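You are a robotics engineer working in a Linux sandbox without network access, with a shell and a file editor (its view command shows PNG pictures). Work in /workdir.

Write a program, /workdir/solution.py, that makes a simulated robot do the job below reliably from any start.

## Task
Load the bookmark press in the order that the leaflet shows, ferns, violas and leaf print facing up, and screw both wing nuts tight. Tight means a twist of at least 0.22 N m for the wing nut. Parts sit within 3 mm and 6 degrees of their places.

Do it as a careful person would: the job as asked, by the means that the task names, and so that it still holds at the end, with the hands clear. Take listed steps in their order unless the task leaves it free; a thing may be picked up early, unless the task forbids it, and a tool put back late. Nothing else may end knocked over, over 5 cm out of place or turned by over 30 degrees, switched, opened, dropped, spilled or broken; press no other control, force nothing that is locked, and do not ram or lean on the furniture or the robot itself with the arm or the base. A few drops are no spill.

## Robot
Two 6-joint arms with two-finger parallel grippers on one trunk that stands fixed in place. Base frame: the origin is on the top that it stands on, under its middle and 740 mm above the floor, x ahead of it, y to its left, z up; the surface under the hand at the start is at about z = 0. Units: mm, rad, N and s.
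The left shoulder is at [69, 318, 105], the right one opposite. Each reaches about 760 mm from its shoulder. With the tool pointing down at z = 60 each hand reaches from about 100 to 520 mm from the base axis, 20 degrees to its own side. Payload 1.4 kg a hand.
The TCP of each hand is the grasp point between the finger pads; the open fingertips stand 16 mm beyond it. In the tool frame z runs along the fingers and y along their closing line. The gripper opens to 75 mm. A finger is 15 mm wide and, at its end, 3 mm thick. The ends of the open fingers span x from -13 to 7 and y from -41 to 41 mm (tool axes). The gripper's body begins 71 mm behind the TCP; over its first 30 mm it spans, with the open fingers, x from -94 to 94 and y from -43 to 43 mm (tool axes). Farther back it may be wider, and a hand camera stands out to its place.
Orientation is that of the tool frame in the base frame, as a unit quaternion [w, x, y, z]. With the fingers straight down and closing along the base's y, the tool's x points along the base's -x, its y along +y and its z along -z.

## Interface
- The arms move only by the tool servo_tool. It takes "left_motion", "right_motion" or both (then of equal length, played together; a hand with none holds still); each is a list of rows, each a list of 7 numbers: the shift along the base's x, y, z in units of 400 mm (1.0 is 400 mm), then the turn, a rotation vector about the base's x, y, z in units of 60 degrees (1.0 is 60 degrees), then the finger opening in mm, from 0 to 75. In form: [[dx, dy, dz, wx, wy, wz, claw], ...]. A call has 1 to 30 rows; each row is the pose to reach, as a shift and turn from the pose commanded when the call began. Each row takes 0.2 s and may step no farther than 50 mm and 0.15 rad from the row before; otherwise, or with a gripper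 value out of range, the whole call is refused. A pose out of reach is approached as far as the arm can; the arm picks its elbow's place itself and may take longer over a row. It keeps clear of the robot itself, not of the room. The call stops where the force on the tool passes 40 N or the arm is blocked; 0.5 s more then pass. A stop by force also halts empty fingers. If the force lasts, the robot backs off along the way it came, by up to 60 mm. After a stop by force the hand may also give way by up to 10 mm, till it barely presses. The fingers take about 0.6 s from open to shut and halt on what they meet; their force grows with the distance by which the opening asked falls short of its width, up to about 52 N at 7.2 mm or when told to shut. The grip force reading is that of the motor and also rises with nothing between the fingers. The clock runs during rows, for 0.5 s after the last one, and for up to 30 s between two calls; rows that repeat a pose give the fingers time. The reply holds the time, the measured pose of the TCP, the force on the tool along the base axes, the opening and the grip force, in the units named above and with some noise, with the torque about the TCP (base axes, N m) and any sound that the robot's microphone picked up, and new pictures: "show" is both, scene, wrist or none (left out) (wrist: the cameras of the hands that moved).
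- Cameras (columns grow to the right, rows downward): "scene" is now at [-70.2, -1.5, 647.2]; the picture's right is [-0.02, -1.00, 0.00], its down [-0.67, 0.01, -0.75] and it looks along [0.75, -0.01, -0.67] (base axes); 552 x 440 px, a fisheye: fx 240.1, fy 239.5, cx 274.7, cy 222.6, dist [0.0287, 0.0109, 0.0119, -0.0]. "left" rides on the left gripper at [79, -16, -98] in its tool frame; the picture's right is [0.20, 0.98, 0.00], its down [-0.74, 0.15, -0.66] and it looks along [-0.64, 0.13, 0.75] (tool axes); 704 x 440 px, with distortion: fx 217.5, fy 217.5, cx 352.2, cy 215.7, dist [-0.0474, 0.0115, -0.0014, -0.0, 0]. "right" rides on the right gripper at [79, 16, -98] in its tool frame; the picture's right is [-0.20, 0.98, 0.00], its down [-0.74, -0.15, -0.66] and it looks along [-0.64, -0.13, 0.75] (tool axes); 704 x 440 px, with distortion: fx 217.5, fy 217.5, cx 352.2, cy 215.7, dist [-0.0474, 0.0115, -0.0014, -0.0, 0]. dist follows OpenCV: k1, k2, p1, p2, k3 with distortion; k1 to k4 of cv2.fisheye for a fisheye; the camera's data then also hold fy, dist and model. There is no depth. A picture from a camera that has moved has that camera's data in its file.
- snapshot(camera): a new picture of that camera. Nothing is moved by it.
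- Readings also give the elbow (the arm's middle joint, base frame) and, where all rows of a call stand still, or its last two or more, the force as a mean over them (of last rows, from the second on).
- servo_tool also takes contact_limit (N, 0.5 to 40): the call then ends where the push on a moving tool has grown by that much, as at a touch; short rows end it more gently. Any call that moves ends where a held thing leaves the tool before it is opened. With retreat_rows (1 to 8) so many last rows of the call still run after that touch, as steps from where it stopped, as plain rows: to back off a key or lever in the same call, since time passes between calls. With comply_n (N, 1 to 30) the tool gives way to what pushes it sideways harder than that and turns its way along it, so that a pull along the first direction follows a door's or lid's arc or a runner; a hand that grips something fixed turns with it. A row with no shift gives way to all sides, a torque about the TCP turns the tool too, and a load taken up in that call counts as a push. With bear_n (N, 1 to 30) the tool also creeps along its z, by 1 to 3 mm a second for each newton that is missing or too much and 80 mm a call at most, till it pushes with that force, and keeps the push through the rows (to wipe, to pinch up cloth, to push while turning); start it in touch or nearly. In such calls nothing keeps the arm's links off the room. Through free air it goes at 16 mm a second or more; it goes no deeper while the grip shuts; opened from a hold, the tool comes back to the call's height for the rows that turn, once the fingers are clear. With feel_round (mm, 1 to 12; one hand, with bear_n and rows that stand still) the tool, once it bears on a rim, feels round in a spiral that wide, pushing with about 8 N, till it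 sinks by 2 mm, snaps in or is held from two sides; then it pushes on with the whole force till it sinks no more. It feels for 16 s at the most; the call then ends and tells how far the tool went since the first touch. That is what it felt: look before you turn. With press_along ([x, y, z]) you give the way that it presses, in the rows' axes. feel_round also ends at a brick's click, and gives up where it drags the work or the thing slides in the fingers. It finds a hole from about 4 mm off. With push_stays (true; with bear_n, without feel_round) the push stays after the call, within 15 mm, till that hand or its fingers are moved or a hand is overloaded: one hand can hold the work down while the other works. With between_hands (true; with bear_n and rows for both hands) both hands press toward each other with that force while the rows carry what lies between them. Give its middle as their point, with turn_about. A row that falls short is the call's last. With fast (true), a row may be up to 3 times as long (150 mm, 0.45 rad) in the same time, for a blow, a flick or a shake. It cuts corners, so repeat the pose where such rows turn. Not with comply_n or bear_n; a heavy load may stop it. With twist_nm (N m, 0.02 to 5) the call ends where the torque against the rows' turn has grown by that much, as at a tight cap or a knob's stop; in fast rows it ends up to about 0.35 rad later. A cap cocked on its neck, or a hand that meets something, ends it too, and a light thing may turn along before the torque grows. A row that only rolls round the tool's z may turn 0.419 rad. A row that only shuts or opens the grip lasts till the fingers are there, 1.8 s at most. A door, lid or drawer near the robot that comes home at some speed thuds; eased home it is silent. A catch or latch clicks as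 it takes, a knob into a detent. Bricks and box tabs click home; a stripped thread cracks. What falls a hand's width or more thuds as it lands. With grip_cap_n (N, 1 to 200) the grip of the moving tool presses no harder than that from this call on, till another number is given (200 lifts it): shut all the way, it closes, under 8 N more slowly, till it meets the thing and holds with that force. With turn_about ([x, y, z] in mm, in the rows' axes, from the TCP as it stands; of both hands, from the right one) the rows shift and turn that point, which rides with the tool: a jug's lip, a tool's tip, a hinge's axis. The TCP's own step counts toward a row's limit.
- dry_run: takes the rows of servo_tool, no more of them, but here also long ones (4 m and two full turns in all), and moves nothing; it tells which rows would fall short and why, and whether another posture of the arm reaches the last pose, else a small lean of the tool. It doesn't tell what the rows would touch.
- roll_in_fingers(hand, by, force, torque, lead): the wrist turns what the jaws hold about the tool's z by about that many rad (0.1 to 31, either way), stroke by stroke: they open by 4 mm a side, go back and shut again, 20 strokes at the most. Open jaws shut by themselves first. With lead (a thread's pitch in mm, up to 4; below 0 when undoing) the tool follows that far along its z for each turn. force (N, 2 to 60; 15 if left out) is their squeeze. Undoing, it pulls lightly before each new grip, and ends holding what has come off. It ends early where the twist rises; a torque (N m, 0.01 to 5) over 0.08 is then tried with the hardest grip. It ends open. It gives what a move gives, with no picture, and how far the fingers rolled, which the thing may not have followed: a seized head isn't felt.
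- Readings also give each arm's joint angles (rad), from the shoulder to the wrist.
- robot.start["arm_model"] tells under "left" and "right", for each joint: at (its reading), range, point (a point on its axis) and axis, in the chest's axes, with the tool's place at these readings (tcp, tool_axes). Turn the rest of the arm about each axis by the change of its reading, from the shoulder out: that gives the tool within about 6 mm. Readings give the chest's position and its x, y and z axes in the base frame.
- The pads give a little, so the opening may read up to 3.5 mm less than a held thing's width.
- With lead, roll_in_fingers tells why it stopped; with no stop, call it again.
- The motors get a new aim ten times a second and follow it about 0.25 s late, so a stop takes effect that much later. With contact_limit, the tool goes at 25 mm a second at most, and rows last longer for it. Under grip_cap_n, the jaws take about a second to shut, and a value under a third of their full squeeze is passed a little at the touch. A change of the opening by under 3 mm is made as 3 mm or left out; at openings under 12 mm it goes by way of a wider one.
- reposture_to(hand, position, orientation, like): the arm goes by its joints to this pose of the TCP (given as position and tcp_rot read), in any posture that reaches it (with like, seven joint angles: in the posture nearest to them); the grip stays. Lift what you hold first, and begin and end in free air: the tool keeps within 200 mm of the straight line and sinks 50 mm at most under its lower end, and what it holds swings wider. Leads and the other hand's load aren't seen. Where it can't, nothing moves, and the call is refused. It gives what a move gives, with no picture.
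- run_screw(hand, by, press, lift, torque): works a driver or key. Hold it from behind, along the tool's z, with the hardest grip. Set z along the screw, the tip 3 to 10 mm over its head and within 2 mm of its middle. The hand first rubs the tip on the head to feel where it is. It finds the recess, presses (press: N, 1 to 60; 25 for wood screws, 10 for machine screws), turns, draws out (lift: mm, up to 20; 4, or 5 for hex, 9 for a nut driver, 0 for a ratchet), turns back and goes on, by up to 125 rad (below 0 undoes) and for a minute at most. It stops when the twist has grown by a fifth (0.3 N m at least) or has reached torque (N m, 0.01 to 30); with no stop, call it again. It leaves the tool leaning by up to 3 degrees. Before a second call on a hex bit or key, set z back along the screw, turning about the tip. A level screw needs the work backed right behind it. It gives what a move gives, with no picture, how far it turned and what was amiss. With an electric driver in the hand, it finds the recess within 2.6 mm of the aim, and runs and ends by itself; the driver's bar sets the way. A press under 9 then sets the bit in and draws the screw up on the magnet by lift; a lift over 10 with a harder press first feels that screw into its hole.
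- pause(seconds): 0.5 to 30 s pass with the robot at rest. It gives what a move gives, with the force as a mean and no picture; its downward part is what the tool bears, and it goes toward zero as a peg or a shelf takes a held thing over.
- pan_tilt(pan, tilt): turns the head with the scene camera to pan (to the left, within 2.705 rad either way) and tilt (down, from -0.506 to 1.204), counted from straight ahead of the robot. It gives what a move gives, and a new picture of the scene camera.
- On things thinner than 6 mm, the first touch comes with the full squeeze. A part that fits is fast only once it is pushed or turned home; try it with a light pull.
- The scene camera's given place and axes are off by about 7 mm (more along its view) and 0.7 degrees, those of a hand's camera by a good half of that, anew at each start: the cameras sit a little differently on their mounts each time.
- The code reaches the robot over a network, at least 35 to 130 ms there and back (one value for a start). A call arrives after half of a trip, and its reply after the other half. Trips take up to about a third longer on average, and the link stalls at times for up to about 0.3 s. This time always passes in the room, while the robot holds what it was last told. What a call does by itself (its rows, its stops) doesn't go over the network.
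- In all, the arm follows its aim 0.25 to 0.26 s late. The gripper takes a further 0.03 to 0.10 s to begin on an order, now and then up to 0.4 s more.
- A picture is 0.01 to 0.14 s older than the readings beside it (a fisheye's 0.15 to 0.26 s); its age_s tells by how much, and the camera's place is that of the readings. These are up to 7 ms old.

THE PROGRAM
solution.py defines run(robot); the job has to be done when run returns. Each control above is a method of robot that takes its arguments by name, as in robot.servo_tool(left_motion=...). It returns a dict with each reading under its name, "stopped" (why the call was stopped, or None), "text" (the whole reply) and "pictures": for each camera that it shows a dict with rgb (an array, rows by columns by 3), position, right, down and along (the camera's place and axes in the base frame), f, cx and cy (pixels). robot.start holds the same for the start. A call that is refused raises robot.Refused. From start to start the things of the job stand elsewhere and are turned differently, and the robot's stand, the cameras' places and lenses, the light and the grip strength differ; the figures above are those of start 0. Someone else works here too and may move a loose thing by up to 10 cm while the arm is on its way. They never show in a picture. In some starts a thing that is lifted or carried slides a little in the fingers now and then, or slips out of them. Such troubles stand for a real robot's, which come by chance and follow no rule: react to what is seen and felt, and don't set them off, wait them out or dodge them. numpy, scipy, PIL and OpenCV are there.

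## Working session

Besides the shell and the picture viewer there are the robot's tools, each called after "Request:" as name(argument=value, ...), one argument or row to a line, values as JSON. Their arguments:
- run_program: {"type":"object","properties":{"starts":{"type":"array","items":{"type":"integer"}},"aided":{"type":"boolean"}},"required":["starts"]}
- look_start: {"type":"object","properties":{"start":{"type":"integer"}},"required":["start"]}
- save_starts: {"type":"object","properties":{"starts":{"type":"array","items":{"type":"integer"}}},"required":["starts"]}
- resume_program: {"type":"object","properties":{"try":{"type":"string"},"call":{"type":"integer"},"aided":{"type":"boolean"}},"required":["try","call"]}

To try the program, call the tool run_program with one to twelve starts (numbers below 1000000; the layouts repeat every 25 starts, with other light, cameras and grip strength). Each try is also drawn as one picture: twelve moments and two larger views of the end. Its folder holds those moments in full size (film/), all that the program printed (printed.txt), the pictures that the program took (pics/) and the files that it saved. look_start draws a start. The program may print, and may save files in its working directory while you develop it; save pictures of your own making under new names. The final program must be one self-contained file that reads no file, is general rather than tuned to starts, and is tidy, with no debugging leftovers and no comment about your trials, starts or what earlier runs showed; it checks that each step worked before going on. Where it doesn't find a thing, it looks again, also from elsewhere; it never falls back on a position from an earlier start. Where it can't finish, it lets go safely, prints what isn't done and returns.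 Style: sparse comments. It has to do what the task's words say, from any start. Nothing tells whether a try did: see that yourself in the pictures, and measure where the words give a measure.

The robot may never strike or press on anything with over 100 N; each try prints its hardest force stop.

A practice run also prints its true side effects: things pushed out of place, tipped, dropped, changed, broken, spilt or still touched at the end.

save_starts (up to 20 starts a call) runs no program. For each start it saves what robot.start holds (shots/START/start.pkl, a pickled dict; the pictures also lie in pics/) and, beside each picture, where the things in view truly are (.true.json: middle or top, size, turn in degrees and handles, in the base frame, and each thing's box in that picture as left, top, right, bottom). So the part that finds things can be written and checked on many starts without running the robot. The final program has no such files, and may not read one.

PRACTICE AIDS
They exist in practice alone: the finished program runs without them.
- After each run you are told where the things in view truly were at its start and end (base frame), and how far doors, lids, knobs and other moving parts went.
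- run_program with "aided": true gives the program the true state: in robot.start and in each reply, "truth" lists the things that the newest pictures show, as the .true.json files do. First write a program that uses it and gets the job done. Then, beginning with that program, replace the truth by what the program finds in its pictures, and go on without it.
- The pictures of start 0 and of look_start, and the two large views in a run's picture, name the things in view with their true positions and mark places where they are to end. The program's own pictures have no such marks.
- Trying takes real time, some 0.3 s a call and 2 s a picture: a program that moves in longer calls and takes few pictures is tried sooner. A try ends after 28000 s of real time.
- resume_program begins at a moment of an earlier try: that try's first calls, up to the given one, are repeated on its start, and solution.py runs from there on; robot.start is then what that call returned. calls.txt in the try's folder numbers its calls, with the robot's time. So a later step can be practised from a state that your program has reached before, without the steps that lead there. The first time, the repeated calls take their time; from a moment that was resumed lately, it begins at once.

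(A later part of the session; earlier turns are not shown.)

```bash
cd /workdir && cat src/b_models.py; cat dev/x_slip.py; cat dev/b.sh; cat dev/ed.py
```

```text
# ---------------------------------------------------------------- shapes of the things

PLATE = np.array([100., 25.])
STUD_X, STUD_RADIUS, STUD_TOP, HOLE_RADIUS, BASE_TOP, REST_TOP = 82., 4., 58., 4.7, 18., 16.
WASHER_RADIUS, WASHER_HOLE, WASHER_THICK, WASHER_X, WASHER_TOP, BOARD_TOP = 12., 4.5, 2., 22., 20., 8.
HUB_RADIUS, BORE_RADIUS, HUB_HEIGHT, WING_THICK, WING_WIDEST, NUT_HEIGHT = 8.3, 4.2, 10., 3., 13.5, 21.
WING_SPAN, PITCH = 38.6, 1.25
NUT_TILTS, HUB_LEVELS = np.array([0, 90, 123]) * DEG, np.array([5, 8.4, 9.7])  # standing, lying, tipped onto its wings
WING = np.array([(8.3, 2.7), (12.3, 3.5), (18.8, 9.8), (19.9, 13.5), (18.7, 19), (16.8, 20.8), (11.6, 20.3),
                 (7.4, 10.3)])
LEAF = np.array([(10.7, 3.6), (10.7, 6.8), (12.7, 10.3), (16.2, 12.7), (20, 14), (23.9, 14.5), (23.7, 10), (22.2, 6),
                 (20, 3)])
THICKNESS = {'fern': 4., 'viola': 4., 'spacer': 4., 'top': 12.}
WASHER_SEATS = shift((-WASHER_X, WASHER_X), 0, WASHER_TOP)
LEAFLET = np.array([210., 148.5])
LEAFLET_LEAN = turn(X, 63 * DEG) @ shift(y=LEAFLET[1])
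TIP = 15.7
FINGER_OUTLINE = np.array([(-35.8, 0, -25), (-6.4, 0, 14.5), (4.7, 0, 15), (6.7, 2.1, TIP), (6.75, 7.3, -12.8),
                           (6.6, 23, -50)])


def edge_rows(points, along, outward, darker=0., weight=1.):
    """Edge samples: point, direction, the way out of the face, whether the face is the darker side, weight."""
    rows = np.zeros((len(points), 11))
    rows[:, :3], rows[:, 3:6], rows[:, 6:9], rows[:, 9], rows[:, 10] = points, along, outward, darker, weight
    return rows


def segment(a, b, outward, count, **kind):
    a, b = np.asarray(a, float), np.asarray(b, float)
    return edge_rows(a + np.outer((np.arange(count) + .5) / count, b - a), unit(b - a), outward, **kind)


def ring(centre, radius, count, **kind):
    angles = np.arange(count) * 2 * np.pi / count
    out = np.c_[np.cos(angles), np.sin(angles), 0 * angles]
    return edge_rows(centre + radius * out, np.cross(Z, out), out, **kind)


def slab_edges(half, top, bottom, eye, step=5., **kind):
    rows = []
    for (normal, along, reach, length), side in itertools.product(((X, Y, *half), (Y, X, *half[::-1])), (1, -1)):
        middle, count = side * reach * normal, max(12, int(2 * length / step))
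        facing = side * eye @ normal > reach + 5
        for z in (top, bottom) if facing and top - bottom > 5 else (top,):
            rows.append(segment(middle - length * along + z * Z, middle + length * along + z * Z, side * normal,
                                count, **(dict(weight=.6) if facing else kind)))
    return rows


def cylinder_sides(centre, radius, low, high, eye, count, **kind):
    toward = (eye - centre) * [1, 1, 0]
    if norm(toward) < radius + 6:
        return []
    back = radius / norm(toward)
    normals = [back * unit(toward) + side * np.sqrt(1 - back ** 2) * np.cross(Z, unit(toward)) for side in (1, -1)]
    return [segment(centre + radius * n + low * Z, centre + radius * n + high * Z, n, count, **kind) for n in normals]


def far_half(rows, eye, share=0.):
    return rows[(rows[:, 6:9] * unit(eye - rows[:, :3])).sum(1) < share]


def leaf_edges(height, eye):
    rows = []
    for offset, x, y in itertools.product((0, 18), (1, -1), (1, -1)) if norm(eye) < 400 else ():
        corners = np.insert((LEAF + [offset, 0]) * [x, y], 2, height, 1)
        along = unit(np.diff(corners, axis=0))
        rows.append(edge_rows((corners[1:] + corners[:-1]) / 2, along, x * y * np.cross(Z, along), darker=1.))
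    return rows


def plate_edges(kind):
    def edges(eye):
        holes = [ring(side * STUD_X * X, HOLE_RADIUS, 16, darker=.6, weight=1.3) for side in (1, -1)]
        return np.vstack(slab_edges(PLATE, 0, -THICKNESS[kind], eye) + holes + leaf_edges(0, eye) * (kind == 'top'))
    return edges


def stud_edges(side, low, eye):
    centre = side * STUD_X * X
    count = int(np.clip((STUD_TOP - low) / 3, 6, 12))
    return cylinder_sides(centre, STUD_RADIUS - .2, low + 1, STUD_TOP - 1, eye, count, weight=1.3) + [
        far_half(ring(centre + (STUD_TOP - .3) * Z, STUD_RADIUS - .3, 16, weight=1.3), eye, .1)]


def press_edges(height, face='base', washers=(), nuts=()):
    def edges(eye):
        slab, marks = slab_edges(PLATE, height - .3, 0, eye, darker=.6 * (face == 'base')), []
        slab = np.vstack(slab + leaf_edges(height, eye) * (face == 'top'))
        for side in (1, -1):
            seat = np.array([side * STUD_X, 0, height])
            if side in nuts:
                sight = slab[:, None, :3] + np.arange(0, 70, 5)[:, None] * unit(eye - slab[:, :3])[:, None] - seat
                slab = slab[~((norm(sight[..., :2]) < 21) & (abs(sight[..., 2] - 18) < 14)).any(1)]
            else:
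                marks += stud_edges(side, height + WASHER_THICK * (side in washers), eye)
            if side in washers:
                marks.append(far_half(ring(seat, WASHER_RADIUS, 36, weight=1.5), 2 * seat - eye, .1))
        return np.vstack([slab] + marks)
    return edges


def washer_edges(eye):
    return np.vstack([ring(0 * Z, WASHER_RADIUS, 32), ring(0 * Z, WASHER_HOLE, 12, weight=.7)])


def board_edges(eye):
    return np.vstack(slab_edges((95., 25.), BOARD_TOP, 0, eye, darker=.4))


def nut_edges(eye):
    rows = cylinder_sides(0 * Z, HUB_RADIUS, 0, HUB_HEIGHT, eye, 6)
    for z, seen in ((0, eye[2] < 0), (HUB_HEIGHT, eye[2] > HUB_HEIGHT)):
        rim = ring(z * Z, HUB_RADIUS, 24)
        if not seen:
            rim = rim[(rim[:, 6:9] * (eye - rim[:, :3])).sum(1) > 0]
        rows += [rim, ring(z * Z, BORE_RADIUS, 14)] if seen else [rim]
    for side, (a, b) in itertools.product((1, -1), zip(WING[:-1], WING[1:])):
        a, b = np.array([side * a[0], 0, a[1]]), np.array([side * b[0], 0, b[1]])
        outward = side * np.cross(Y, unit(b - a))
        face = np.sign(eye[1]) * (-1 if outward @ (eye - a) > 0 else 1) * WING_THICK / 2 * Y
        rows.append(segment(a + face, b + face, outward, max(2, int(norm(b - a) / 1.6))))
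    rows = np.vstack(rows)
    sight = rows[:, None, :3] + np.arange(1.5, 36, 1.5)[:, None] * unit(eye - rows[:, :3])[:, None]
    rows[:, :3] -= .019 * (rows[:, :3] - HUB_HEIGHT * Z)  # rounded edges show a little inside the outline
    return rows[~in_nut(sight, -.4).any(1)]


def in_nut(points, margin=0.):
    x, y, z = np.moveaxis(points, -1, 0)
    hub = (np.hypot(x, y) < HUB_RADIUS + margin) & (abs(z - HUB_HEIGHT / 2) < HUB_HEIGHT / 2 + margin)
    wing = abs(y) < WING_THICK / 2 + margin
    for a, b in zip(WING, np.roll(WING, -1, 0)):
        along = unit(b - a)
        wing &= (abs(x) - a[0]) * along[1] - (z - a[1]) * along[0] < margin
    return hub | wing


NUT_BODY = np.vstack([ring(z * Z, HUB_RADIUS - 1, 8)[:, :3] for z in (1, 5, 9)] + [
    np.insert(WING + inward * (WING.mean(0) - WING), 1, 0, 1) * [side, 1, 1] for side in (1, -1) for inward in (.12, .5)])


def leaflet_edges(eye):
    return np.vstack(slab_edges(LEAFLET, 0, 0, eye, step=10.))


def finger_edges(gap):
    rows = []
    for side in (1, -1):
        corners = FINGER_OUTLINE * [1, side, 1] + side * gap / 2 * Y
        for i, (count, outward) in enumerate(((12, -X), (5, Z), (2, Z), (9, side * Y), (7, side * Y))):
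            rows.append(segment(corners[i], corners[i + 1], outward, count, darker=1.))
    return lambda eye: np.vstack(rows)


def box_corners(low, high):
    return np.array(list(itertools.product(*zip(low, high))), float)


def gripper_hulls(gap):
    hulls = [box_corners((-60, -50, -105), (8, 50, -77))]
    for side in (1, -1):
        tip = np.vstack([FINGER_OUTLINE[1:5], (-27, 0, -13), (-27, 7, -13)])
        root = np.vstack([tip[3:], (7, 0, -13), (7, 24, -52), (7, 0, -70), (7, 24, -76), (-70, 0, -70), (-70, 24, -70)])
        hulls += [part * [1, side, 1] + side * gap / 2 * Y for part in (tip, root)]
    return hulls + [box_corners((-20, gap / 2 - 40, -80), (7, gap / 2 + 24, -68))]


def press_boxes(height, nuts=()):
    studs = [((x - 4, -4, 0), (x + 4, 4, STUD_TOP)) for x in (-STUD_X, STUD_X)]
    return [((-100, -25, 0), (100, 25, height))] + studs + [
        ((side * STUD_X - 20, -20, height), (side * STUD_X + 20, 20, STUD_TOP + NUT_HEIGHT)) for side in nuts]


SHAPES = {kind: (plate_edges(kind), [((-100, -25, -thick), (100, 25, 0))]) for kind, thick in THICKNESS.items()}
SHAPES.update(
    base=(press_edges(BASE_TOP), press_boxes(BASE_TOP)),
    board=(board_edges, [((-95, -25, 0), (95, 25, BOARD_TOP))] + [
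        ((side * x - half, -half, 0), (side * x + half, half, top)) for side in (1, -1)
        for x, half, top in ((75, 4, 22), (WASHER_X, 4, 22), (WASHER_X, 7, WASHER_TOP - WASHER_THICK))]),
    washer=(washer_edges, [((-12, -12, -WASHER_THICK), (12, 12, 0))]),
    nut=(nut_edges, [((-8, -8, 0), (8, 8, HUB_HEIGHT)), ((-20, -1.5, 4), (20, 1.5, NUT_HEIGHT))]),
    leaflet=(leaflet_edges, [((-218, -155, -150), (218, 156, 8))]),
    rest=(None, [((-70, -38, 0), (70, 38, 3.5))] + [((x - 4, -38, 0), (x + 4, 38, REST_TOP)) for x in (-50, 50)]))



_plain = Hand.run
_RNG = np.random.default_rng(); _LEFT = [5]
def _slipping(s, path, opening=None, **k):
    path = list(path)
    if s.held and s.held.kind != 'base' and opening is None and _LEFT[0] and s.held.kind not in _LEFT and _RNG.random() < (.25 if s.held.kind == 'nut' and J.stud_under(shift(z=-4) @ s.tool() @ s.grasp) else .003 * (len(path) + 2) * (s.held.kind != 'nut')):
        _LEFT[0] -= 1; _LEFT.append(s.held.kind)
        _plain(s, path[:_RNG.integers(len(path)) + 1], rest=0)
        loud('DROP', s.held.kind, (s.tool() @ s.grasp)[:3, 3], apply(inv(J.all('base')[0].pose), (s.tool() @ s.grasp)[:3, 3]) if J.all('base') else '')
        _plain(s, [s.aim], s.gap + 8, may_stop=True); _plain(s, [s.aim], 0, may_stop=True)
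        raise Trouble('test drop')
    if len(REC.log) > 1900: raise SystemExit
    return _plain(s, path, opening, **k)
Hand.run = _slipping
Press.run_down = lambda s, hand, side, last: (s.straddle(hand, side, s.nut_tool(side, s.nuts[side][0], last + .2 + (s.nuts[side][1] - last - .2) % np.pi)), s.watch_nut(hand, side))
_off = Press.thread_on
import inspect as _i
_src = open('solution.py').read(); _src = _src[_src.index('    def thread_on('):_src.index('    def in_place(')].replace("(-1.5 if", "(-15 if")
exec('class _P:\n' + _src); Press.thread_on = _P.thread_on
hook(Press, 'caught', lambda s, r, h: h.held.kind == 'nut' and loud('CAUGHT', r))
Press.tighten = lambda *a: True
#!/bin/sh
cd /workdir && python3 dev/build.py dev/x_say.py dev/x_score.py dev/x_trace.py "$@" && python3 -c "import ast;ast.parse(open('solution.py').read())"
def edit(p,*pairs):
    p='/workdir/src/'+p if '/' not in p else p;s=open(p).read()
    for a,b in zip(pairs[::2],pairs[1::2]):
        assert s.count(a)==1,(p,a,s.count(a))
        s=s.replace(a,b)
    open(p,'w').write(s)
def cut(p,a,b,new=''):
    p='/workdir/src/'+p if '/' not in p else p;s=open(p).read();assert s.count(a)==1,(a,s.count(a));i=s.index(a);j=s.index(b,i) if b else len(s)
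    open(p,'w').write(s[:i]+new+s[j:])
```

```bash
cd /workdir && cat src/e_hand.py src/g_room.py
```

```text
# ---------------------------------------------------------------- hands

def gripper_balls(gap):
    """Balls (x, y, z, radius) that cover the gripper."""
    balls = [(x, y, -87, 16) for x in (-78, -44, -8) for y in (-30, 0, 30)]
    balls += [(x, y, -72, 12) for x in (-56, -5) for y in (-50, 50)]
    balls += [(-44, 0, z, 38) for z in (-115, -150)] + [(x, 0, -116, 18) for x in (20, 55)]
    for side in (1, -1):
        balls += [(-86, side * (gap / 2 + y), -55, 6) for y in (5, 17)]
        for z, back, thick in ((TIP - 1, -6, 2), (10, -9, 3), (4, -14, 4), (-4, -20, 5.5), (-13, -27, 7.3),
                               (-25, -36, 12), (-40, -62, 19), (-62, -91, 24)):
            r = thick / 2
            balls += [(x, side * (gap / 2 + r), z, r) for x in np.linspace(6.7 - r, back + r, 3 + (z < -50))]
    return np.array(balls, float)


class Hand:
    def __init__(self, robot, name):
        start, model = robot.start, robot.start['arm_model'][name]
        self.robot, self.name = robot, name
        self.foot = np.r_[model['point'][0][:2], 0] + start['chest position']
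        self.mirrored = model['axis'][0][2] < 0
        self.errors, self.berth = np.zeros(len(ERROR_SPREAD)), 0.
        self.q, self.slack, self.calibrated = None, 0., False
        self.held = self.hold = self.grasp = None
        self.read(start)
        self.aim, self.opening, self.home = self.q.copy(), 75., self.tool()[:3, 3]
        self.mount = inv(forward(self.q, self.foot)[0]) @ View(start['pictures'][name]).camera

    def read(self, reply):
        q = np.array(reply[self.name + '_joint angles'])[[0, 1, 3, 4, 5, 6]]
        if self.mirrored:
            q = q * [-1, 1, 1, 1, -1, -1] + [0, 0, 0, 0, np.pi, 0]
        q = inverse(pose(reply[self.name + '_position'], forward(q, self.foot)[0][:3, :3]), self.foot)
        if self.q is not None:
            self.slack = np.clip(self.slack - (q[0] - self.q[0]) / PLAY, -1, 1)
        self.q, self.reply = q, reply
        self.gap = reply[self.name + '_finger_gap']
        self.force = np.array(reply.get(self.name + '_mean force', reply[self.name + '_ft_force']))
        self.torque = np.array(reply[self.name + '_wrist_torque'])

    def tool(self):
        return true_tool(self.q, self.slack, self.foot, self.errors)

    def aimed(self):
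        return true_tool(self.aim, 0, self.foot, self.errors)

    def joints(self, T):
        return joints_for(T, self.foot, self.errors)

    def reaches(self, T, room=.03):
        return joint_room(self.joints(T)) > room

    def balls(self, q, gap, loaded=False):
        """Centres and radii of balls that cover what the hand holds, the gripper and, last, the arm's links."""
        local = np.vstack([gripper_balls(gap), np.r_[self.mount[:3, 3] - 3 * Z, 21]])
        if loaded and self.held:
            load = self.held.balls()
            local = np.vstack([np.c_[apply(self.grasp, load[:, :3]), load[:, 3]], local])
        shoulder, elbow, cuff, wrist = np.moveaxis(forward(q, self.foot)[1], -2, 0)
        knuckle = elbow - rot(q[..., :1] * Z) @ rot(q[..., 1:3].sum(-1)[..., None] * Y) @ (60 * X)
        motor = wrist - rot(q[..., :1] * Z) @ rot(q[..., 1:4].sum(-1)[..., None] * Y) @ (70 * X)
        limbs = [shoulder + t * (elbow - shoulder) for t in (.25, .5, .75, 1)]
        limbs += [knuckle + t * (cuff - knuckle) for t in (0, .25, .5, .75, 1)] + [motor, wrist]
        centres = apply(true_tool(q, 0, self.foot, self.errors), local[:, :3])
        return np.concatenate([centres, np.stack(limbs, -2)], -2), np.r_[local[:, 3], [42.] * 10, 50.]

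    def run(self, path, opening=None, rest=1, may_stop=False, **options):
        """Plays joint targets as rows; returns whether they all ran."""
        self.opening = self.opening if opening is None else float(np.clip(opening, 0, 75))
        path = list(path) + [path[-1]] * rest
        while path:
            begin, poses = forward(self.aim, self.foot)[0], forward(np.array(path[:30]), self.foot)[0]
            turns = log6(pose(axes=poses[:, :3, :3] @ begin[:3, :3].T))[:, 3:]
            count = max(1, int(np.argmax(np.r_[norm(turns) > 3, True])))
            rows = np.c_[(poses[:, :3, 3] - begin[:3, 3]) / 400, turns / (60 * DEG), [self.opening] * len(poses)]
            try:
                reply = self.robot.servo_tool(**{self.name + '_motion': rows[:count].tolist()}, **options)
            except self.robot.Refused as refusal:
                raise Trouble(f'a move was refused: {refusal}')
            self.read(reply)
            if 'out of reach' in reply['text']:
                self.berth = min(self.berth + 5 * ('would meet' in reply['text']), 15)
                self.settle()
                raise Trouble(f'the {self.name} arm fell short')
            if reply['stopped']:
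                self.aim = self.q.copy()
                if may_stop:
                    return False
                raise Trouble(f"the {self.name} arm was stopped: {reply['stopped']}")
            self.aim, path = path[count - 1], path[count:]
        return True

    def settle(self):
        """Makes the pose that the arm has got to the commanded one, from which all rows count."""
        position, orientation, like = (self.reply[self.name + key] for key in ('_position', '_tcp_rot', '_joint angles'))
        self.aim = self.q.copy()
        with suppress(self.robot.Refused):
            self.read(self.robot.reposture_to(hand=self.name, position=position, orientation=orientation, like=like))

    def paced(self, path, step, swing=.13):
        """Resamples a dense joint path into rows that slow down toward the end."""
        poses = forward(path, self.foot)[0]
        moves = log6(inv(poses[:-1]) @ poses[1:])
        done = np.r_[0, np.cumsum(np.maximum(norm(moves[:, :3]) / step, norm(moves[:, 3:]) / swing) + 1e-9)]
        count = int(done[-1] * 1.05) + 2
        shares = np.minimum(np.arange(count, 0, -1) / 2.5, 1)
        marks = np.cumsum(shares) / shares.sum() * done[-1]
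        return np.stack([np.interp(marks, done, column) for column in path.T], 1)

    def straight(self, *targets):
        stops = [self.aimed(), *targets]
        lines = [between(a, b, np.linspace(0, 1, 12)) for a, b in zip(stops, stops[1:])]
        return self.joints(np.concatenate(lines))

    def glide(self, *targets, step=20., **options):
        path = self.straight(*targets)
        if joint_room(path).min() < min(-.005, joint_room(self.aim) - .005):
            raise Trouble('a pose is out of reach')
        return self.run(self.paced(path, step), **options)

    def creep(self, target, heights, points=((0, 25, TIP), (0, -25, TIP)), tolerance=.6, early=0):
        """Sinks through these heights over the target, steering these points of the tool onto it.

        The joints stick, and their error stays steady only while they keep moving one way.
        """
        points, steer, wanted = np.array(points, float), np.zeros(4), apply(target, points)
        middle = wanted.mean(0)
        arms = np.cross(Z, wanted - middle)
        self.glide(shift(z=heights[0] + 5) @ target, shift(z=heights[0]) @ target, step=8., rest=0)
        for done, height in enumerate(heights):
            off = wanted + height * Z - apply(self.tool(), points)
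            miss = norm(off[:, :2]).max()
            if done == len(heights) - 1 or (done >= early > 0 and miss < tolerance):
                return miss
            step = np.r_[off.mean(0), (arms * off).sum() / ((arms ** 2).sum() + 1)]
            step[[0, 1, 3]] *= miss > tolerance / 2
            steer = np.clip(steer + step * (.7 if done < 2 else .45), (-5, -5, -3.5, -.03), (5, 5, 6, .03))
            aim = pose(middle + steer[:3] + heights[done + 1] * Z) @ turn(Z, steer[3]) @ pose(-middle) @ target
            self.run([self.joints(aim)], rest=0)

    def nudge(self, move, step=4., **options):
        """A short straight move from the present aim, which keeps what steering has gained."""
        return self.glide(pose(move) @ self.aimed(), step=step, **options)

    def raised(self, T, height):
        """The pose above T, leaning outward and drawn in as far as the arm needs."""
        out = unit((T[:3, 3] - self.foot) * [1, 1, 0])
        choices = np.array([pose(T[:3, 3] + height * Z - 1.2 * lean * out, rot(np.cross(out, Z) * lean * DEG) @ T[:3, :3])
                            for lean in (0, 2, 4, 7, 10, 14)])
        return choices[np.argmax(self.reaches(choices))]

    def pressing(self, T, force):
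        """Joint targets at which the soft joints hold the tool at T while it pushes straight down with this force."""
        q = self.joints(T)
        heights = forward(q[..., None, :] + 1e-4 * np.vstack([np.zeros(6), np.eye(6)]), self.foot)[0][..., 2, 3]
        return q - force * (heights[..., 1:] - heights[..., :1]) / 1e-4 / STIFFNESS

    def grip(self, opening, **options):
        return self.run([self.aim], opening, **options)

    def look(self):
        view = View(self.robot.snapshot(camera=self.name)['pictures'][self.name], self.tool() @ self.mount)
        view.hand, view.q, view.slack, view.gap = self, self.q, self.slack, self.gap
        self.place_view(view)
        self.mask_view(view)
        self.last_view = view
        return view

    def place_view(self, view):
        view.tool = true_tool(view.q, view.slack, self.foot, self.errors)
        view.camera = view.tool @ self.mount @ exp6(self.errors[20:])

    def mask_view(self, view):
        view.open[3:-3, 3:-3] = 1
        for hull in gripper_hulls(view.gap):
            view.hide(view.tool, hull)

    def camera_slopes(self, views):
        """How each view's camera moves with the arm's errors."""
        q, slack = np.array([view.q for view in views]), np.array([view.slack for view in views])
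        cameras = [true_tool(q, slack, self.foot, errors) @ self.mount @ exp6(errors[20:])
                   for errors in self.errors + np.vstack([0 * ERROR_SPREAD, np.diag(ERROR_SPREAD) / 100])]
        return np.moveaxis(log6(inv(cameras[0]) @ np.array(cameras[1:])), 0, -1) / (ERROR_SPREAD / 100)

    def find_fingers(self, views):
        """Measures where the camera sits relative to the fingers."""
        spread, found = [4, 4, 4, .15 * DEG, .15 * DEG, .15 * DEG], []
        for view in views:
            view.open[3:-3, 3:-3] = 1
            fit = locate(view, finger_edges(view.gap), view.tool, spread)
            found.append((fit.score, inv(fit.pose) @ view.camera))
        good = [T[:3, 3] for score, T in found if score > .8 * max(f[0] for f in found)]
        self.mount = pose(np.median(good, 0), self.mount[:3, :3])
        for view in views:
            self.place_view(view)
            self.mask_view(view)


# ---------------------------------------------------------------- keeping clear of things

LIMBS, CRUISE, BORDER = 11, 32., 140.
COMPASS = ring(0 * Z, 1, 24)[:, :3]
TRUNK = (((-90, -35, 0), (35, 35, 800)), ((-60, -60, 0), (60, 60, 60)))
PARKED = ((190, 150, 0), (240, 200, .35), (300, 140, .1), (450, 130, .3), (490, 120, .35))


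class Room(Survey):
    def __init__(self, hands):
        super().__init__(hands)
        self.random = np.random.default_rng(0)
        known = np.vstack([(hand.foot + 60 * X, hand.home + 75 * X, hand.foot - 80 * X) for hand in hands])
        self.extent = (known @ COMPASS.T).max(0) + 80

    def all(self, *kinds):
        return [thing for thing in self.things if thing.present and (thing.kind in kinds or not kinds)]

    def other(self, hand):
        return self.hands[1 - self.hands.index(hand)]

    def admit(self, thing):
        """Widens the work area to take in one of the job's things.

        Tall things may stand anywhere outside it, and a wall right behind the leaflet.
        """
        reach = (apply(thing.pose, thing.corners()) @ COMPASS.T).max(0) + BORDER
        for leaflet in self.all('leaflet'):
            behind = COMPASS @ leaflet.pose[:3, 2] < -.8
            reach[behind] = np.minimum(reach, COMPASS @ leaflet.pose[:3, 3] + 60)[behind]
        self.extent = np.maximum(self.extent, reach)
        return thing

    def inside(self, points):
        return (self.extent - points @ COMPASS.T).min(-1)

    def off_body(self, hand, centres):
        """Distances of the arm's balls from the trunk and the other arm's foot, of the gripper's also from its own arm."""
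        room = box_distance(centres - self.other(hand).foot, (0, 0, -105), (0, 0, 270)) - 85
        for box in TRUNK:
            room = np.minimum(room, box_distance(centres, *box))
        own = box_distance(centres - hand.foot, (0, 0, -105), (0, 0, 10)) - 70
        own = np.minimum(own, norm(centres[:, :, None] - centres[:, None, -LIMBS:3 - LIMBS]).min(-1) - 40)
        room[:, :-LIMBS] = np.minimum(room, own)[:, :-LIMBS]
        return room - hand.berth

    def clearance(self, hand, q, gap, skip=(), loaded=False, floor=0.):
        """Least distance of arm, gripper and load from the table, the things on it and the robot's fixed parts."""
        if not np.size(q):
            return np.zeros(np.shape(q)[:-1])
        centres, radii = hand.balls(np.reshape(q, (-1, 6)), gap, loaded)
        room = np.min([centres[..., 2] - floor, self.inside(centres) + 15, self.off_body(hand, centres)], 0) - radii
        for thing in self.all():
            if thing not in skip:
                near = centres[..., 2] - radii < apply(thing.pose, thing.corners())[:, 2].max() + 25
                sizes = np.broadcast_to(radii, near.shape)[near]
                room[near] = np.minimum(room[near], thing.distance(centres[near]) - sizes)
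        return room.min(1).reshape(np.shape(q)[:-1])

    def apart(self, hand, q, other_q):
        """Least distance of the arm from those parts of the other one that stand out from its foot."""
        other = self.other(hand)
        centres, radii = hand.balls(np.reshape(q, (-1, 6)), 75, True)
        others, sizes = other.balls(other_q, 75, True)
        outer = norm((others - other.foot)[:, :2]) > 45
        gaps = cdist(centres.reshape(-1, 3), others[outer]) - sizes[outer]
        return (gaps.min(1).reshape(centres.shape[:2]) - radii).min(1).reshape(np.shape(q)[:-1])

    def free(self, hand, q):
        gap = hand.gap if hand.held else max(hand.gap, hand.opening)
        room = np.minimum(self.clearance(hand, q, gap, loaded=True, floor=CRUISE),
                          self.apart(hand, q, self.other(hand).q) - 28 - hand.berth)
        return room if hand.calibrated else room - 15

    def route(self, hand, goal, margin=16.):
        """Joint-space stops of a short way to the goal that keeps clear of everything."""
        begin = hand.aim
        tight = np.minimum(self.free(hand, np.array([begin, goal])) - 2, margin)
        ends = forward(np.array([begin, goal]), hand.foot)[0]

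        def lengths(nodes):
            points = apply(forward(nodes, hand.foot)[0], [(0, 0, 0), (100, 0, -100)])
            return cdist(*[points.reshape(len(nodes), -1)] * 2) + 60 * cdist(nodes, nodes) + 60

        def passable(a, b):
            path = np.linspace(a, b, int(lengths(np.array([a, b]))[0, 1] / 22) + 3)
            away = norm(forward(path, hand.foot)[0][:, None, :3, 3] - ends[:, :3, 3])
            return (self.free(hand, path) > np.minimum(margin, (tight + away / 4).min(1))).all()

        nodes, checked = np.array([begin, goal]), {}
        for spread in (0, 25, 50, 90):
            if spread:
                stops = self.waypoints(hand, begin, goal, spread)
                nodes = np.vstack([nodes, stops[self.free(hand, stops) > margin + 3][:30]])
            costs = lengths(nodes)
            for _ in range(150):
                for (i, j), good in checked.items():
                    costs[i, j] *= good
                previous, stops = dijkstra(costs, indices=0, return_predecessors=True)[1], [1]
                while previous[stops[0]] >= 0:
                    stops.insert(0, previous[stops[0]])
                if stops[0]:
                    break
                for leg in zip(stops, stops[1:]):
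                    if leg not in checked:
                        checked[leg] = passable(*nodes[list(leg)])
                    if not checked[leg]:
                        break
                else:
                    return nodes[stops[1:]]
        raise Trouble(f'the {hand.name} arm has no clear way')

    def waypoints(self, hand, begin, goal, spread, count=200):
        shares = self.random.uniform(-.25, 1.25, (count, 1)).clip(0, 1)
        q = begin + shares * (goal - begin)
        places = forward(q, hand.foot)[0][:, :3, 3] + self.random.normal(size=(count, 3)) * [spread, spread, 0]
        places[:, 2] += self.random.uniform(0, 60 + spread, count)
        q[:, 3] -= (q[:, 1:4].sum(1) - np.pi + .2) * self.random.random(count) ** 2
        q[:, 3:] += self.random.normal(size=(count, 3)) * [.002, .002, .005] * spread
        q = inverse(pose(places, forward(q, hand.foot)[0][:, :3, :3]), hand.foot)
        return q[joint_room(q) > .03]

    def drive(self, hand, goal, margin=16.):
        for stop in self.route(hand, goal, margin):
            hand.run(hand.paced(np.linspace(hand.aim, stop, 30), 22 if hand.held else 32))

    def parking(self, hand):
        heading, (out, up, tilt) = np.arange(-90, 91, 15)[:, None] * DEG, np.transpose(PARKED)
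        spots = hand.joints(level(*hand.foot[:2], 0, heading) @ shift(out, 0, up) @ downward(0, -tilt)).reshape(-1, 6)
        spots = spots[joint_room(spots) > .03]
        return spots[self.free(hand, spots) > 14]

    def unhindered(self, hand, q):
        """At which of these postures the other arm is out of the way or can be parked so."""
        other = self.other(hand)
        good = self.apart(hand, q, other.q) > 45
        if not good.all():
            spots = self.parking(other)
            away = norm(forward(spots, other.foot)[0][:, :3, 3] - forward(q[~good], hand.foot)[0][:, :3, 3].mean(0))
            for spot in spots[np.argsort(-away)[:3]]:
                good |= self.apart(hand, q, spot) > 45
        return good

    def make_way(self, hand, stops):
        """Parks the other arm clear of the hand's way through these joint-space stops."""
        other, stops = self.other(hand), [hand.aim, *stops]
        path = np.concatenate([np.linspace(a, b, 8) for a, b in zip(stops, stops[1:])])
        if self.apart(hand, path, other.q).min() < 65 + hand.berth:
            spots = self.parking(other)
            merits = [min(self.apart(hand, path, spot).min(), 120) - 15 * norm(spot - other.q) for spot in spots]
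            if merits:
                self.drive(other, spots[np.argmax(merits)])

    def travel(self, hand, target, then=()):
        stops = hand.joints(np.array([target, *then]))
        if joint_room(stops[0]) < 0:
            raise Trouble('a pose is out of reach')
        self.make_way(hand, stops)
        if self.apart(hand, stops, self.other(hand).q).min() < 32:
            raise Trouble("the arms are in each other's way")
        self.drive(hand, stops[0])
```

```bash
cd /workdir && cat src/d_search.py
```

```text
# ---------------------------------------------------------------- finding things anywhere in a picture

CELL = 3.
TABLE = np.stack(np.meshgrid(np.arange(-60, 790, CELL), np.arange(-840, 840, CELL), indexing='ij'), -1)

# Mean and spread of what looks() measures on each kind of face.
LOOKS = {
    'fern': ((.4, -.22, .05, -.5, -.2, -.33, -1.7, -.8), (.35, .05, .1, .13, .05, .09, .5, .6)),
    'viola': ((.5, -.08, .36, -.28, .13, .2, -1., -.8), (.35, .06, .09, .1, .04, .06, .55, .6)),
    'spacer': ((0, .1, -.1, 0, 0, -.01, -2.9, -.8), (.35, .05, .06, .08, .02, .03, .5, .5)),
    'top': ((.17, .04, -.08, -.3, .05, -.05, -.3, -.9), (.35, .05, .06, .09, .03, .03, .35, .55)),
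    'base': ((-.5, .16, -.03, .13, .02, -.03, -2.7, .4), (.35, .05, .07, .1, .03, .03, .45, .35)),
    'board': ((-.4, .03, -.01, -.03, -.01, .02, -1.1, 0), (.35, .04, .06, .12, .03, .04, .6, .12))}


def on_plane(places, z):
    return np.concatenate([places, np.full(places.shape[:-1] + (1,), z)], -1)


def tones(rgb):
    """Brightness, redness and blueness on a log scale."""
    red, green, blue = np.moveaxis(np.log(rgb + 4), -1, 0)
    return np.stack([(red + green + blue) / 3, red - green, blue - green], -1)


def patch(view, T, points):
    """The tones at these points of the frame T, NaN where they are hidden."""
    where = view.project(T, points)
    return np.where(view.shows(where)[..., None], tones(sample(view.rgb(), where)), np.nan)


def shown_mean(values):
    values = values.reshape(-1, 3)
    shown = values[np.isfinite(values[:, 0])]
    return shown.mean(0) if len(shown) > .3 * len(values) else np.full(3, np.nan)


@lru_cache(None)
def table_tone(view):
    places = on_plane(TABLE[25:220:4, ::4].reshape(-1, 2), 0)
    values = patch(view, np.eye(4), places[view.covers(places, .8)])
    return np.median(values, 0) if len(values) else np.zeros(3)


def looks(view, face):
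    """Colour of a long face, and how its print, its spots and its holes stand out."""
    def tone(xs, ys):
        return patch(view, face, on_plane(grid(xs, ys).T, 0)).reshape(len(xs), len(ys), 3)

    along = np.arange(-56, 57, 4)
    margin, middle = shown_mean(tone(along, (-20, -18.5, 18.5, 20))), tone(along, (-8, -4, 0, 4, 8))
    holes = shown_mean(tone((-83.5, -80.5, 80.5, 83.5), (-1.5, 1.5))) - shown_mean(tone((-82, 82), (-14, -11, 11, 14)))
    spots = shown_mean(abs(middle[4:] - 2 * middle[2:-2] + middle[:-4]))
    return np.r_[margin - table_tone(view), shown_mean(middle) - margin, np.log(spots[0] + .03), holes[0]]


def oddness(view, face):
    """For each kind, how unlike it the face looks; None where too little of it shows."""
    values = looks(view, face)
    if np.isfinite(values[:6]).all():
        return {kind: np.nanmean(np.log1p(((values - mean) / spread) ** 2)) for kind, (mean, spread) in LOOKS.items()}


def resembles(view, face, kind, lenience=0.):
    """Tells whether no other kind fits clearly better; with lenience, a face that shadows disfigure passes."""
    odd = oddness(view, face)
    return odd is None or odd[kind] < min(odd.values()) * (1 + lenience) + .3


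def lacks_holes(view, face, kind):
    """The table's planks look much like a spacer, but for the holes."""
    return kind == 'spacer' and not abs(looks(view, face)[7]) > .2


def unmistakable(view, thing):
    return resembles(view, thing.face(), thing.print) and not lacks_holes(view, thing.face(), thing.kind)


def moved(image, offset):
    return np.roll(image, tuple(-np.round(offset / CELL).astype(int)), (0, 1))


def smear(image, way, reach):
    steps = np.linspace(-reach, reach, int(reach / 4) + 1)
    return sum(moved(image, way * step) for step in steps) / len(steps)


def rectangles(view, z, count=30):
    """Level frames at this height where edges form a plate's outline, the clearest first."""
    where = view.project(np.eye(4), on_plane(TABLE, z))
    fine = norm(np.gradient(where, axis=0))[..., None] > 2.2
    field = edge_field(np.where(fine, sample(view.rgb(1.3), where), sample(view.rgb(0), where)), .8, .02)
    shown = cv2.erode(view.covers(on_plane(TABLE, z)).astype(np.float32), np.ones((5, 5)))
    best, yaws = np.zeros(shown.shape), np.zeros(shown.shape)
    for yaw in np.arange(0, 180, 3.6) * DEG:
        along, across = rot(yaw * Z)[:2, :2].T
        edge = blur(field[..., :2] @ np.float32([np.cos(2 * yaw), -np.sin(2 * yaw)]), .7)
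        long = smear(.15 * (1 - shown) + edge * shown, along, 93).clip(0) ** .5
        short = smear(.15 * (1 - shown) - edge * shown, across, 18).clip(0) ** .5
        ends = sum(np.maximum(moved(short, along * side * 95), moved(short, along * side * 101)) for side in (1, -1))
        for half, weight in ((19, .85), (25, 1), (30, .85)):
            merit = moved(long, across * half) * moved(long, -across * half) * ends * weight
            yaws[merit > best], best = yaw, np.maximum(best, merit)
    best *= shown
    peaks = np.argwhere((best >= cv2.dilate(best, np.ones((7, 7)))) & (best > .1))
    return [level(*TABLE[i, j], z, yaws[i, j]) for i, j in peaks[np.argsort(-best[tuple(peaks.T)])[:count]]]


def long_things(view, sought):
    """Merit, sought thing and pose for everything in the view that looks like one of these long things."""
    found, eye = [], view.camera[:3, 3]
    for frame in rectangles(view, np.mean([thing.face()[2, 3] for thing in sought])):
        rough = oddness(view, frame)
        for thing in sought:
            if rough is None or rough[thing.print] > min(rough.values()) + .6:
                continue
            place = eye + (frame[:3, 3] - eye) * (thing.face()[2, 3] - eye[2]) / (frame[2, 3] - eye[2])
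            fit = locate(view, thing.model, level(*place[:2], thing.pose[2, 3], yaw_of(frame)), thing.spread)
            odd = oddness(view, fit.pose @ shift(z=thing.top))
            if odd and odd[thing.print] < min(odd.values()) + .05:
                merit = fit.score * min(1, fit.share + .15) - .25 * odd[thing.print]
                if thing.kind == 'board':
                    merit += np.clip(washer_merit([view], fit.pose @ WASHER_SEATS).mean() - .08, -.15, .15)
                if norm(view.eye(fit.pose)) < 600 and lacks_holes(view, fit.pose, thing.kind):
                    merit -= .15
                found.append((merit, thing, fit.pose))
    return found


def find_leaflet(view):
    """The fit of the bright leaning sheet, which faces the robot's side of the table."""
    rows = leaflet_edges(0 * Z)[1::3]
    places = on_plane(grid(np.arange(300, 720, 10.), np.arange(-560, 561, 10.)).T, 0)
    light, found = tones(view.rgb()) @ np.float32([1, 0, 1]), []
    for yaw in np.arange(-165, -14, 3.) * DEG:
        poses = pose(places) @ turn(Z, yaw) @ LEAFLET_LEAN
        inner, outer = (view.project(poses, rows[:, :3] + side * 9 * rows[:, 6:9]) for side in (-1, 1))
        middle = (inner + outer) / 2
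        merit = agreement(sample(view.field(1.3), middle), unit(outer - inner), 0)
        merit += .4 * np.tanh(4 * (sample(light, inner) - sample(light, outer)))
        merit = np.where(view.shows(middle), merit, .15).mean(1)
        found.append((merit.max(), poses[merit.argmax()]))
    fits = [locate(view, leaflet_edges, T, [12, 5, 8, .7 * DEG, 2 * DEG, DEG])
            for _, T in sorted(found, key=lambda item: -item[0])[:4]]
    return max(fits, key=lambda fit: fit.score * min(fit.share, .6))


@lru_cache(24)
def metal(view, kind):
    """Per pixel, how much the colour is that of brass (nuts) or steel (washers) rather than of wood."""
    tone = tones(view.rgb()) - table_tone(view).astype(np.float32)
    if kind == 'nut':
        return np.clip((-tone[..., 2] - .2) / .3, 0, 1) * (tone[..., 1] > -.12)
    return (tone[..., 2] - tone[..., 1]) / .4


def evidence(views, kind, poses, points):
    """The metal's colour at these points of each pose, averaged over the views that show them."""
    total, count = 0, .3
    for view in views:
        where = view.project(poses, points)
        weight = view.shows(where) * view.covers(poses[:, :3, 3], hidden=True)[:, None]
        total, count = total + weight * sample(metal(view, kind), where), count + weight
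    return total / count


def brass_spots(views, places):
    """How much each place looks like a blob of brass of a nut's size."""
    core = np.vstack([ring(0 * Z, 5, 4), ring(0 * Z, 10, 8)])[:, :3]
    values = evidence(views, 'nut', pose(places), np.vstack([core, ring(0 * Z, 30, 10)[:, :3]]))
    return values[:, :len(core)].mean(1) - values[:, len(core):].mean(1)


def nut_pose(views, place, random):
    """Merit and pose of the nut near this place whose body is covered best by brass in all views."""
    count = 3000
    tilts = random.choice(NUT_TILTS, count, p=(.2, .45, .35))
    poses = (pose(place + random.normal(size=(count, 3)) * [4, 4, 2]) @ turn(Z, random.uniform(0, 2 * np.pi, count))
             @ turn(X, tilts) @ shift(z=-9))
    for scale in (1, .7, .5, .35, .25, .15, 0):
        sunk = np.maximum(-apply(poses, NUT_BODY)[..., 2].min(1), 0)
        merit = evidence(views, 'nut', poses, NUT_BODY).mean(1) - .02 * sunk
        best = poses[np.argsort(-merit)[:int(8 + 60 * scale)]]
        steps = random.normal(size=(700, 6)) * scale * np.r_[[2.] * 3, [.2] * 3]
        poses = np.concatenate([best, np.resize(best, (700, 4, 4)) @ shift(z=9) @ exp6(steps) @ shift(z=-9)])
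    return merit.max(), best[0]


def washer_merit(views, poses):
    """How much greyer than its surroundings a washer's face is at each pose, on its worse half."""
    points = np.vstack([ring(0 * Z, radius, 10)[:, :3] for radius in (8.5, 16)])
    values = evidence(views, 'washer', poses, points)
    return np.sort(values[:, :10] - values[:, 10:], 1)[:, :6].mean(1)
```

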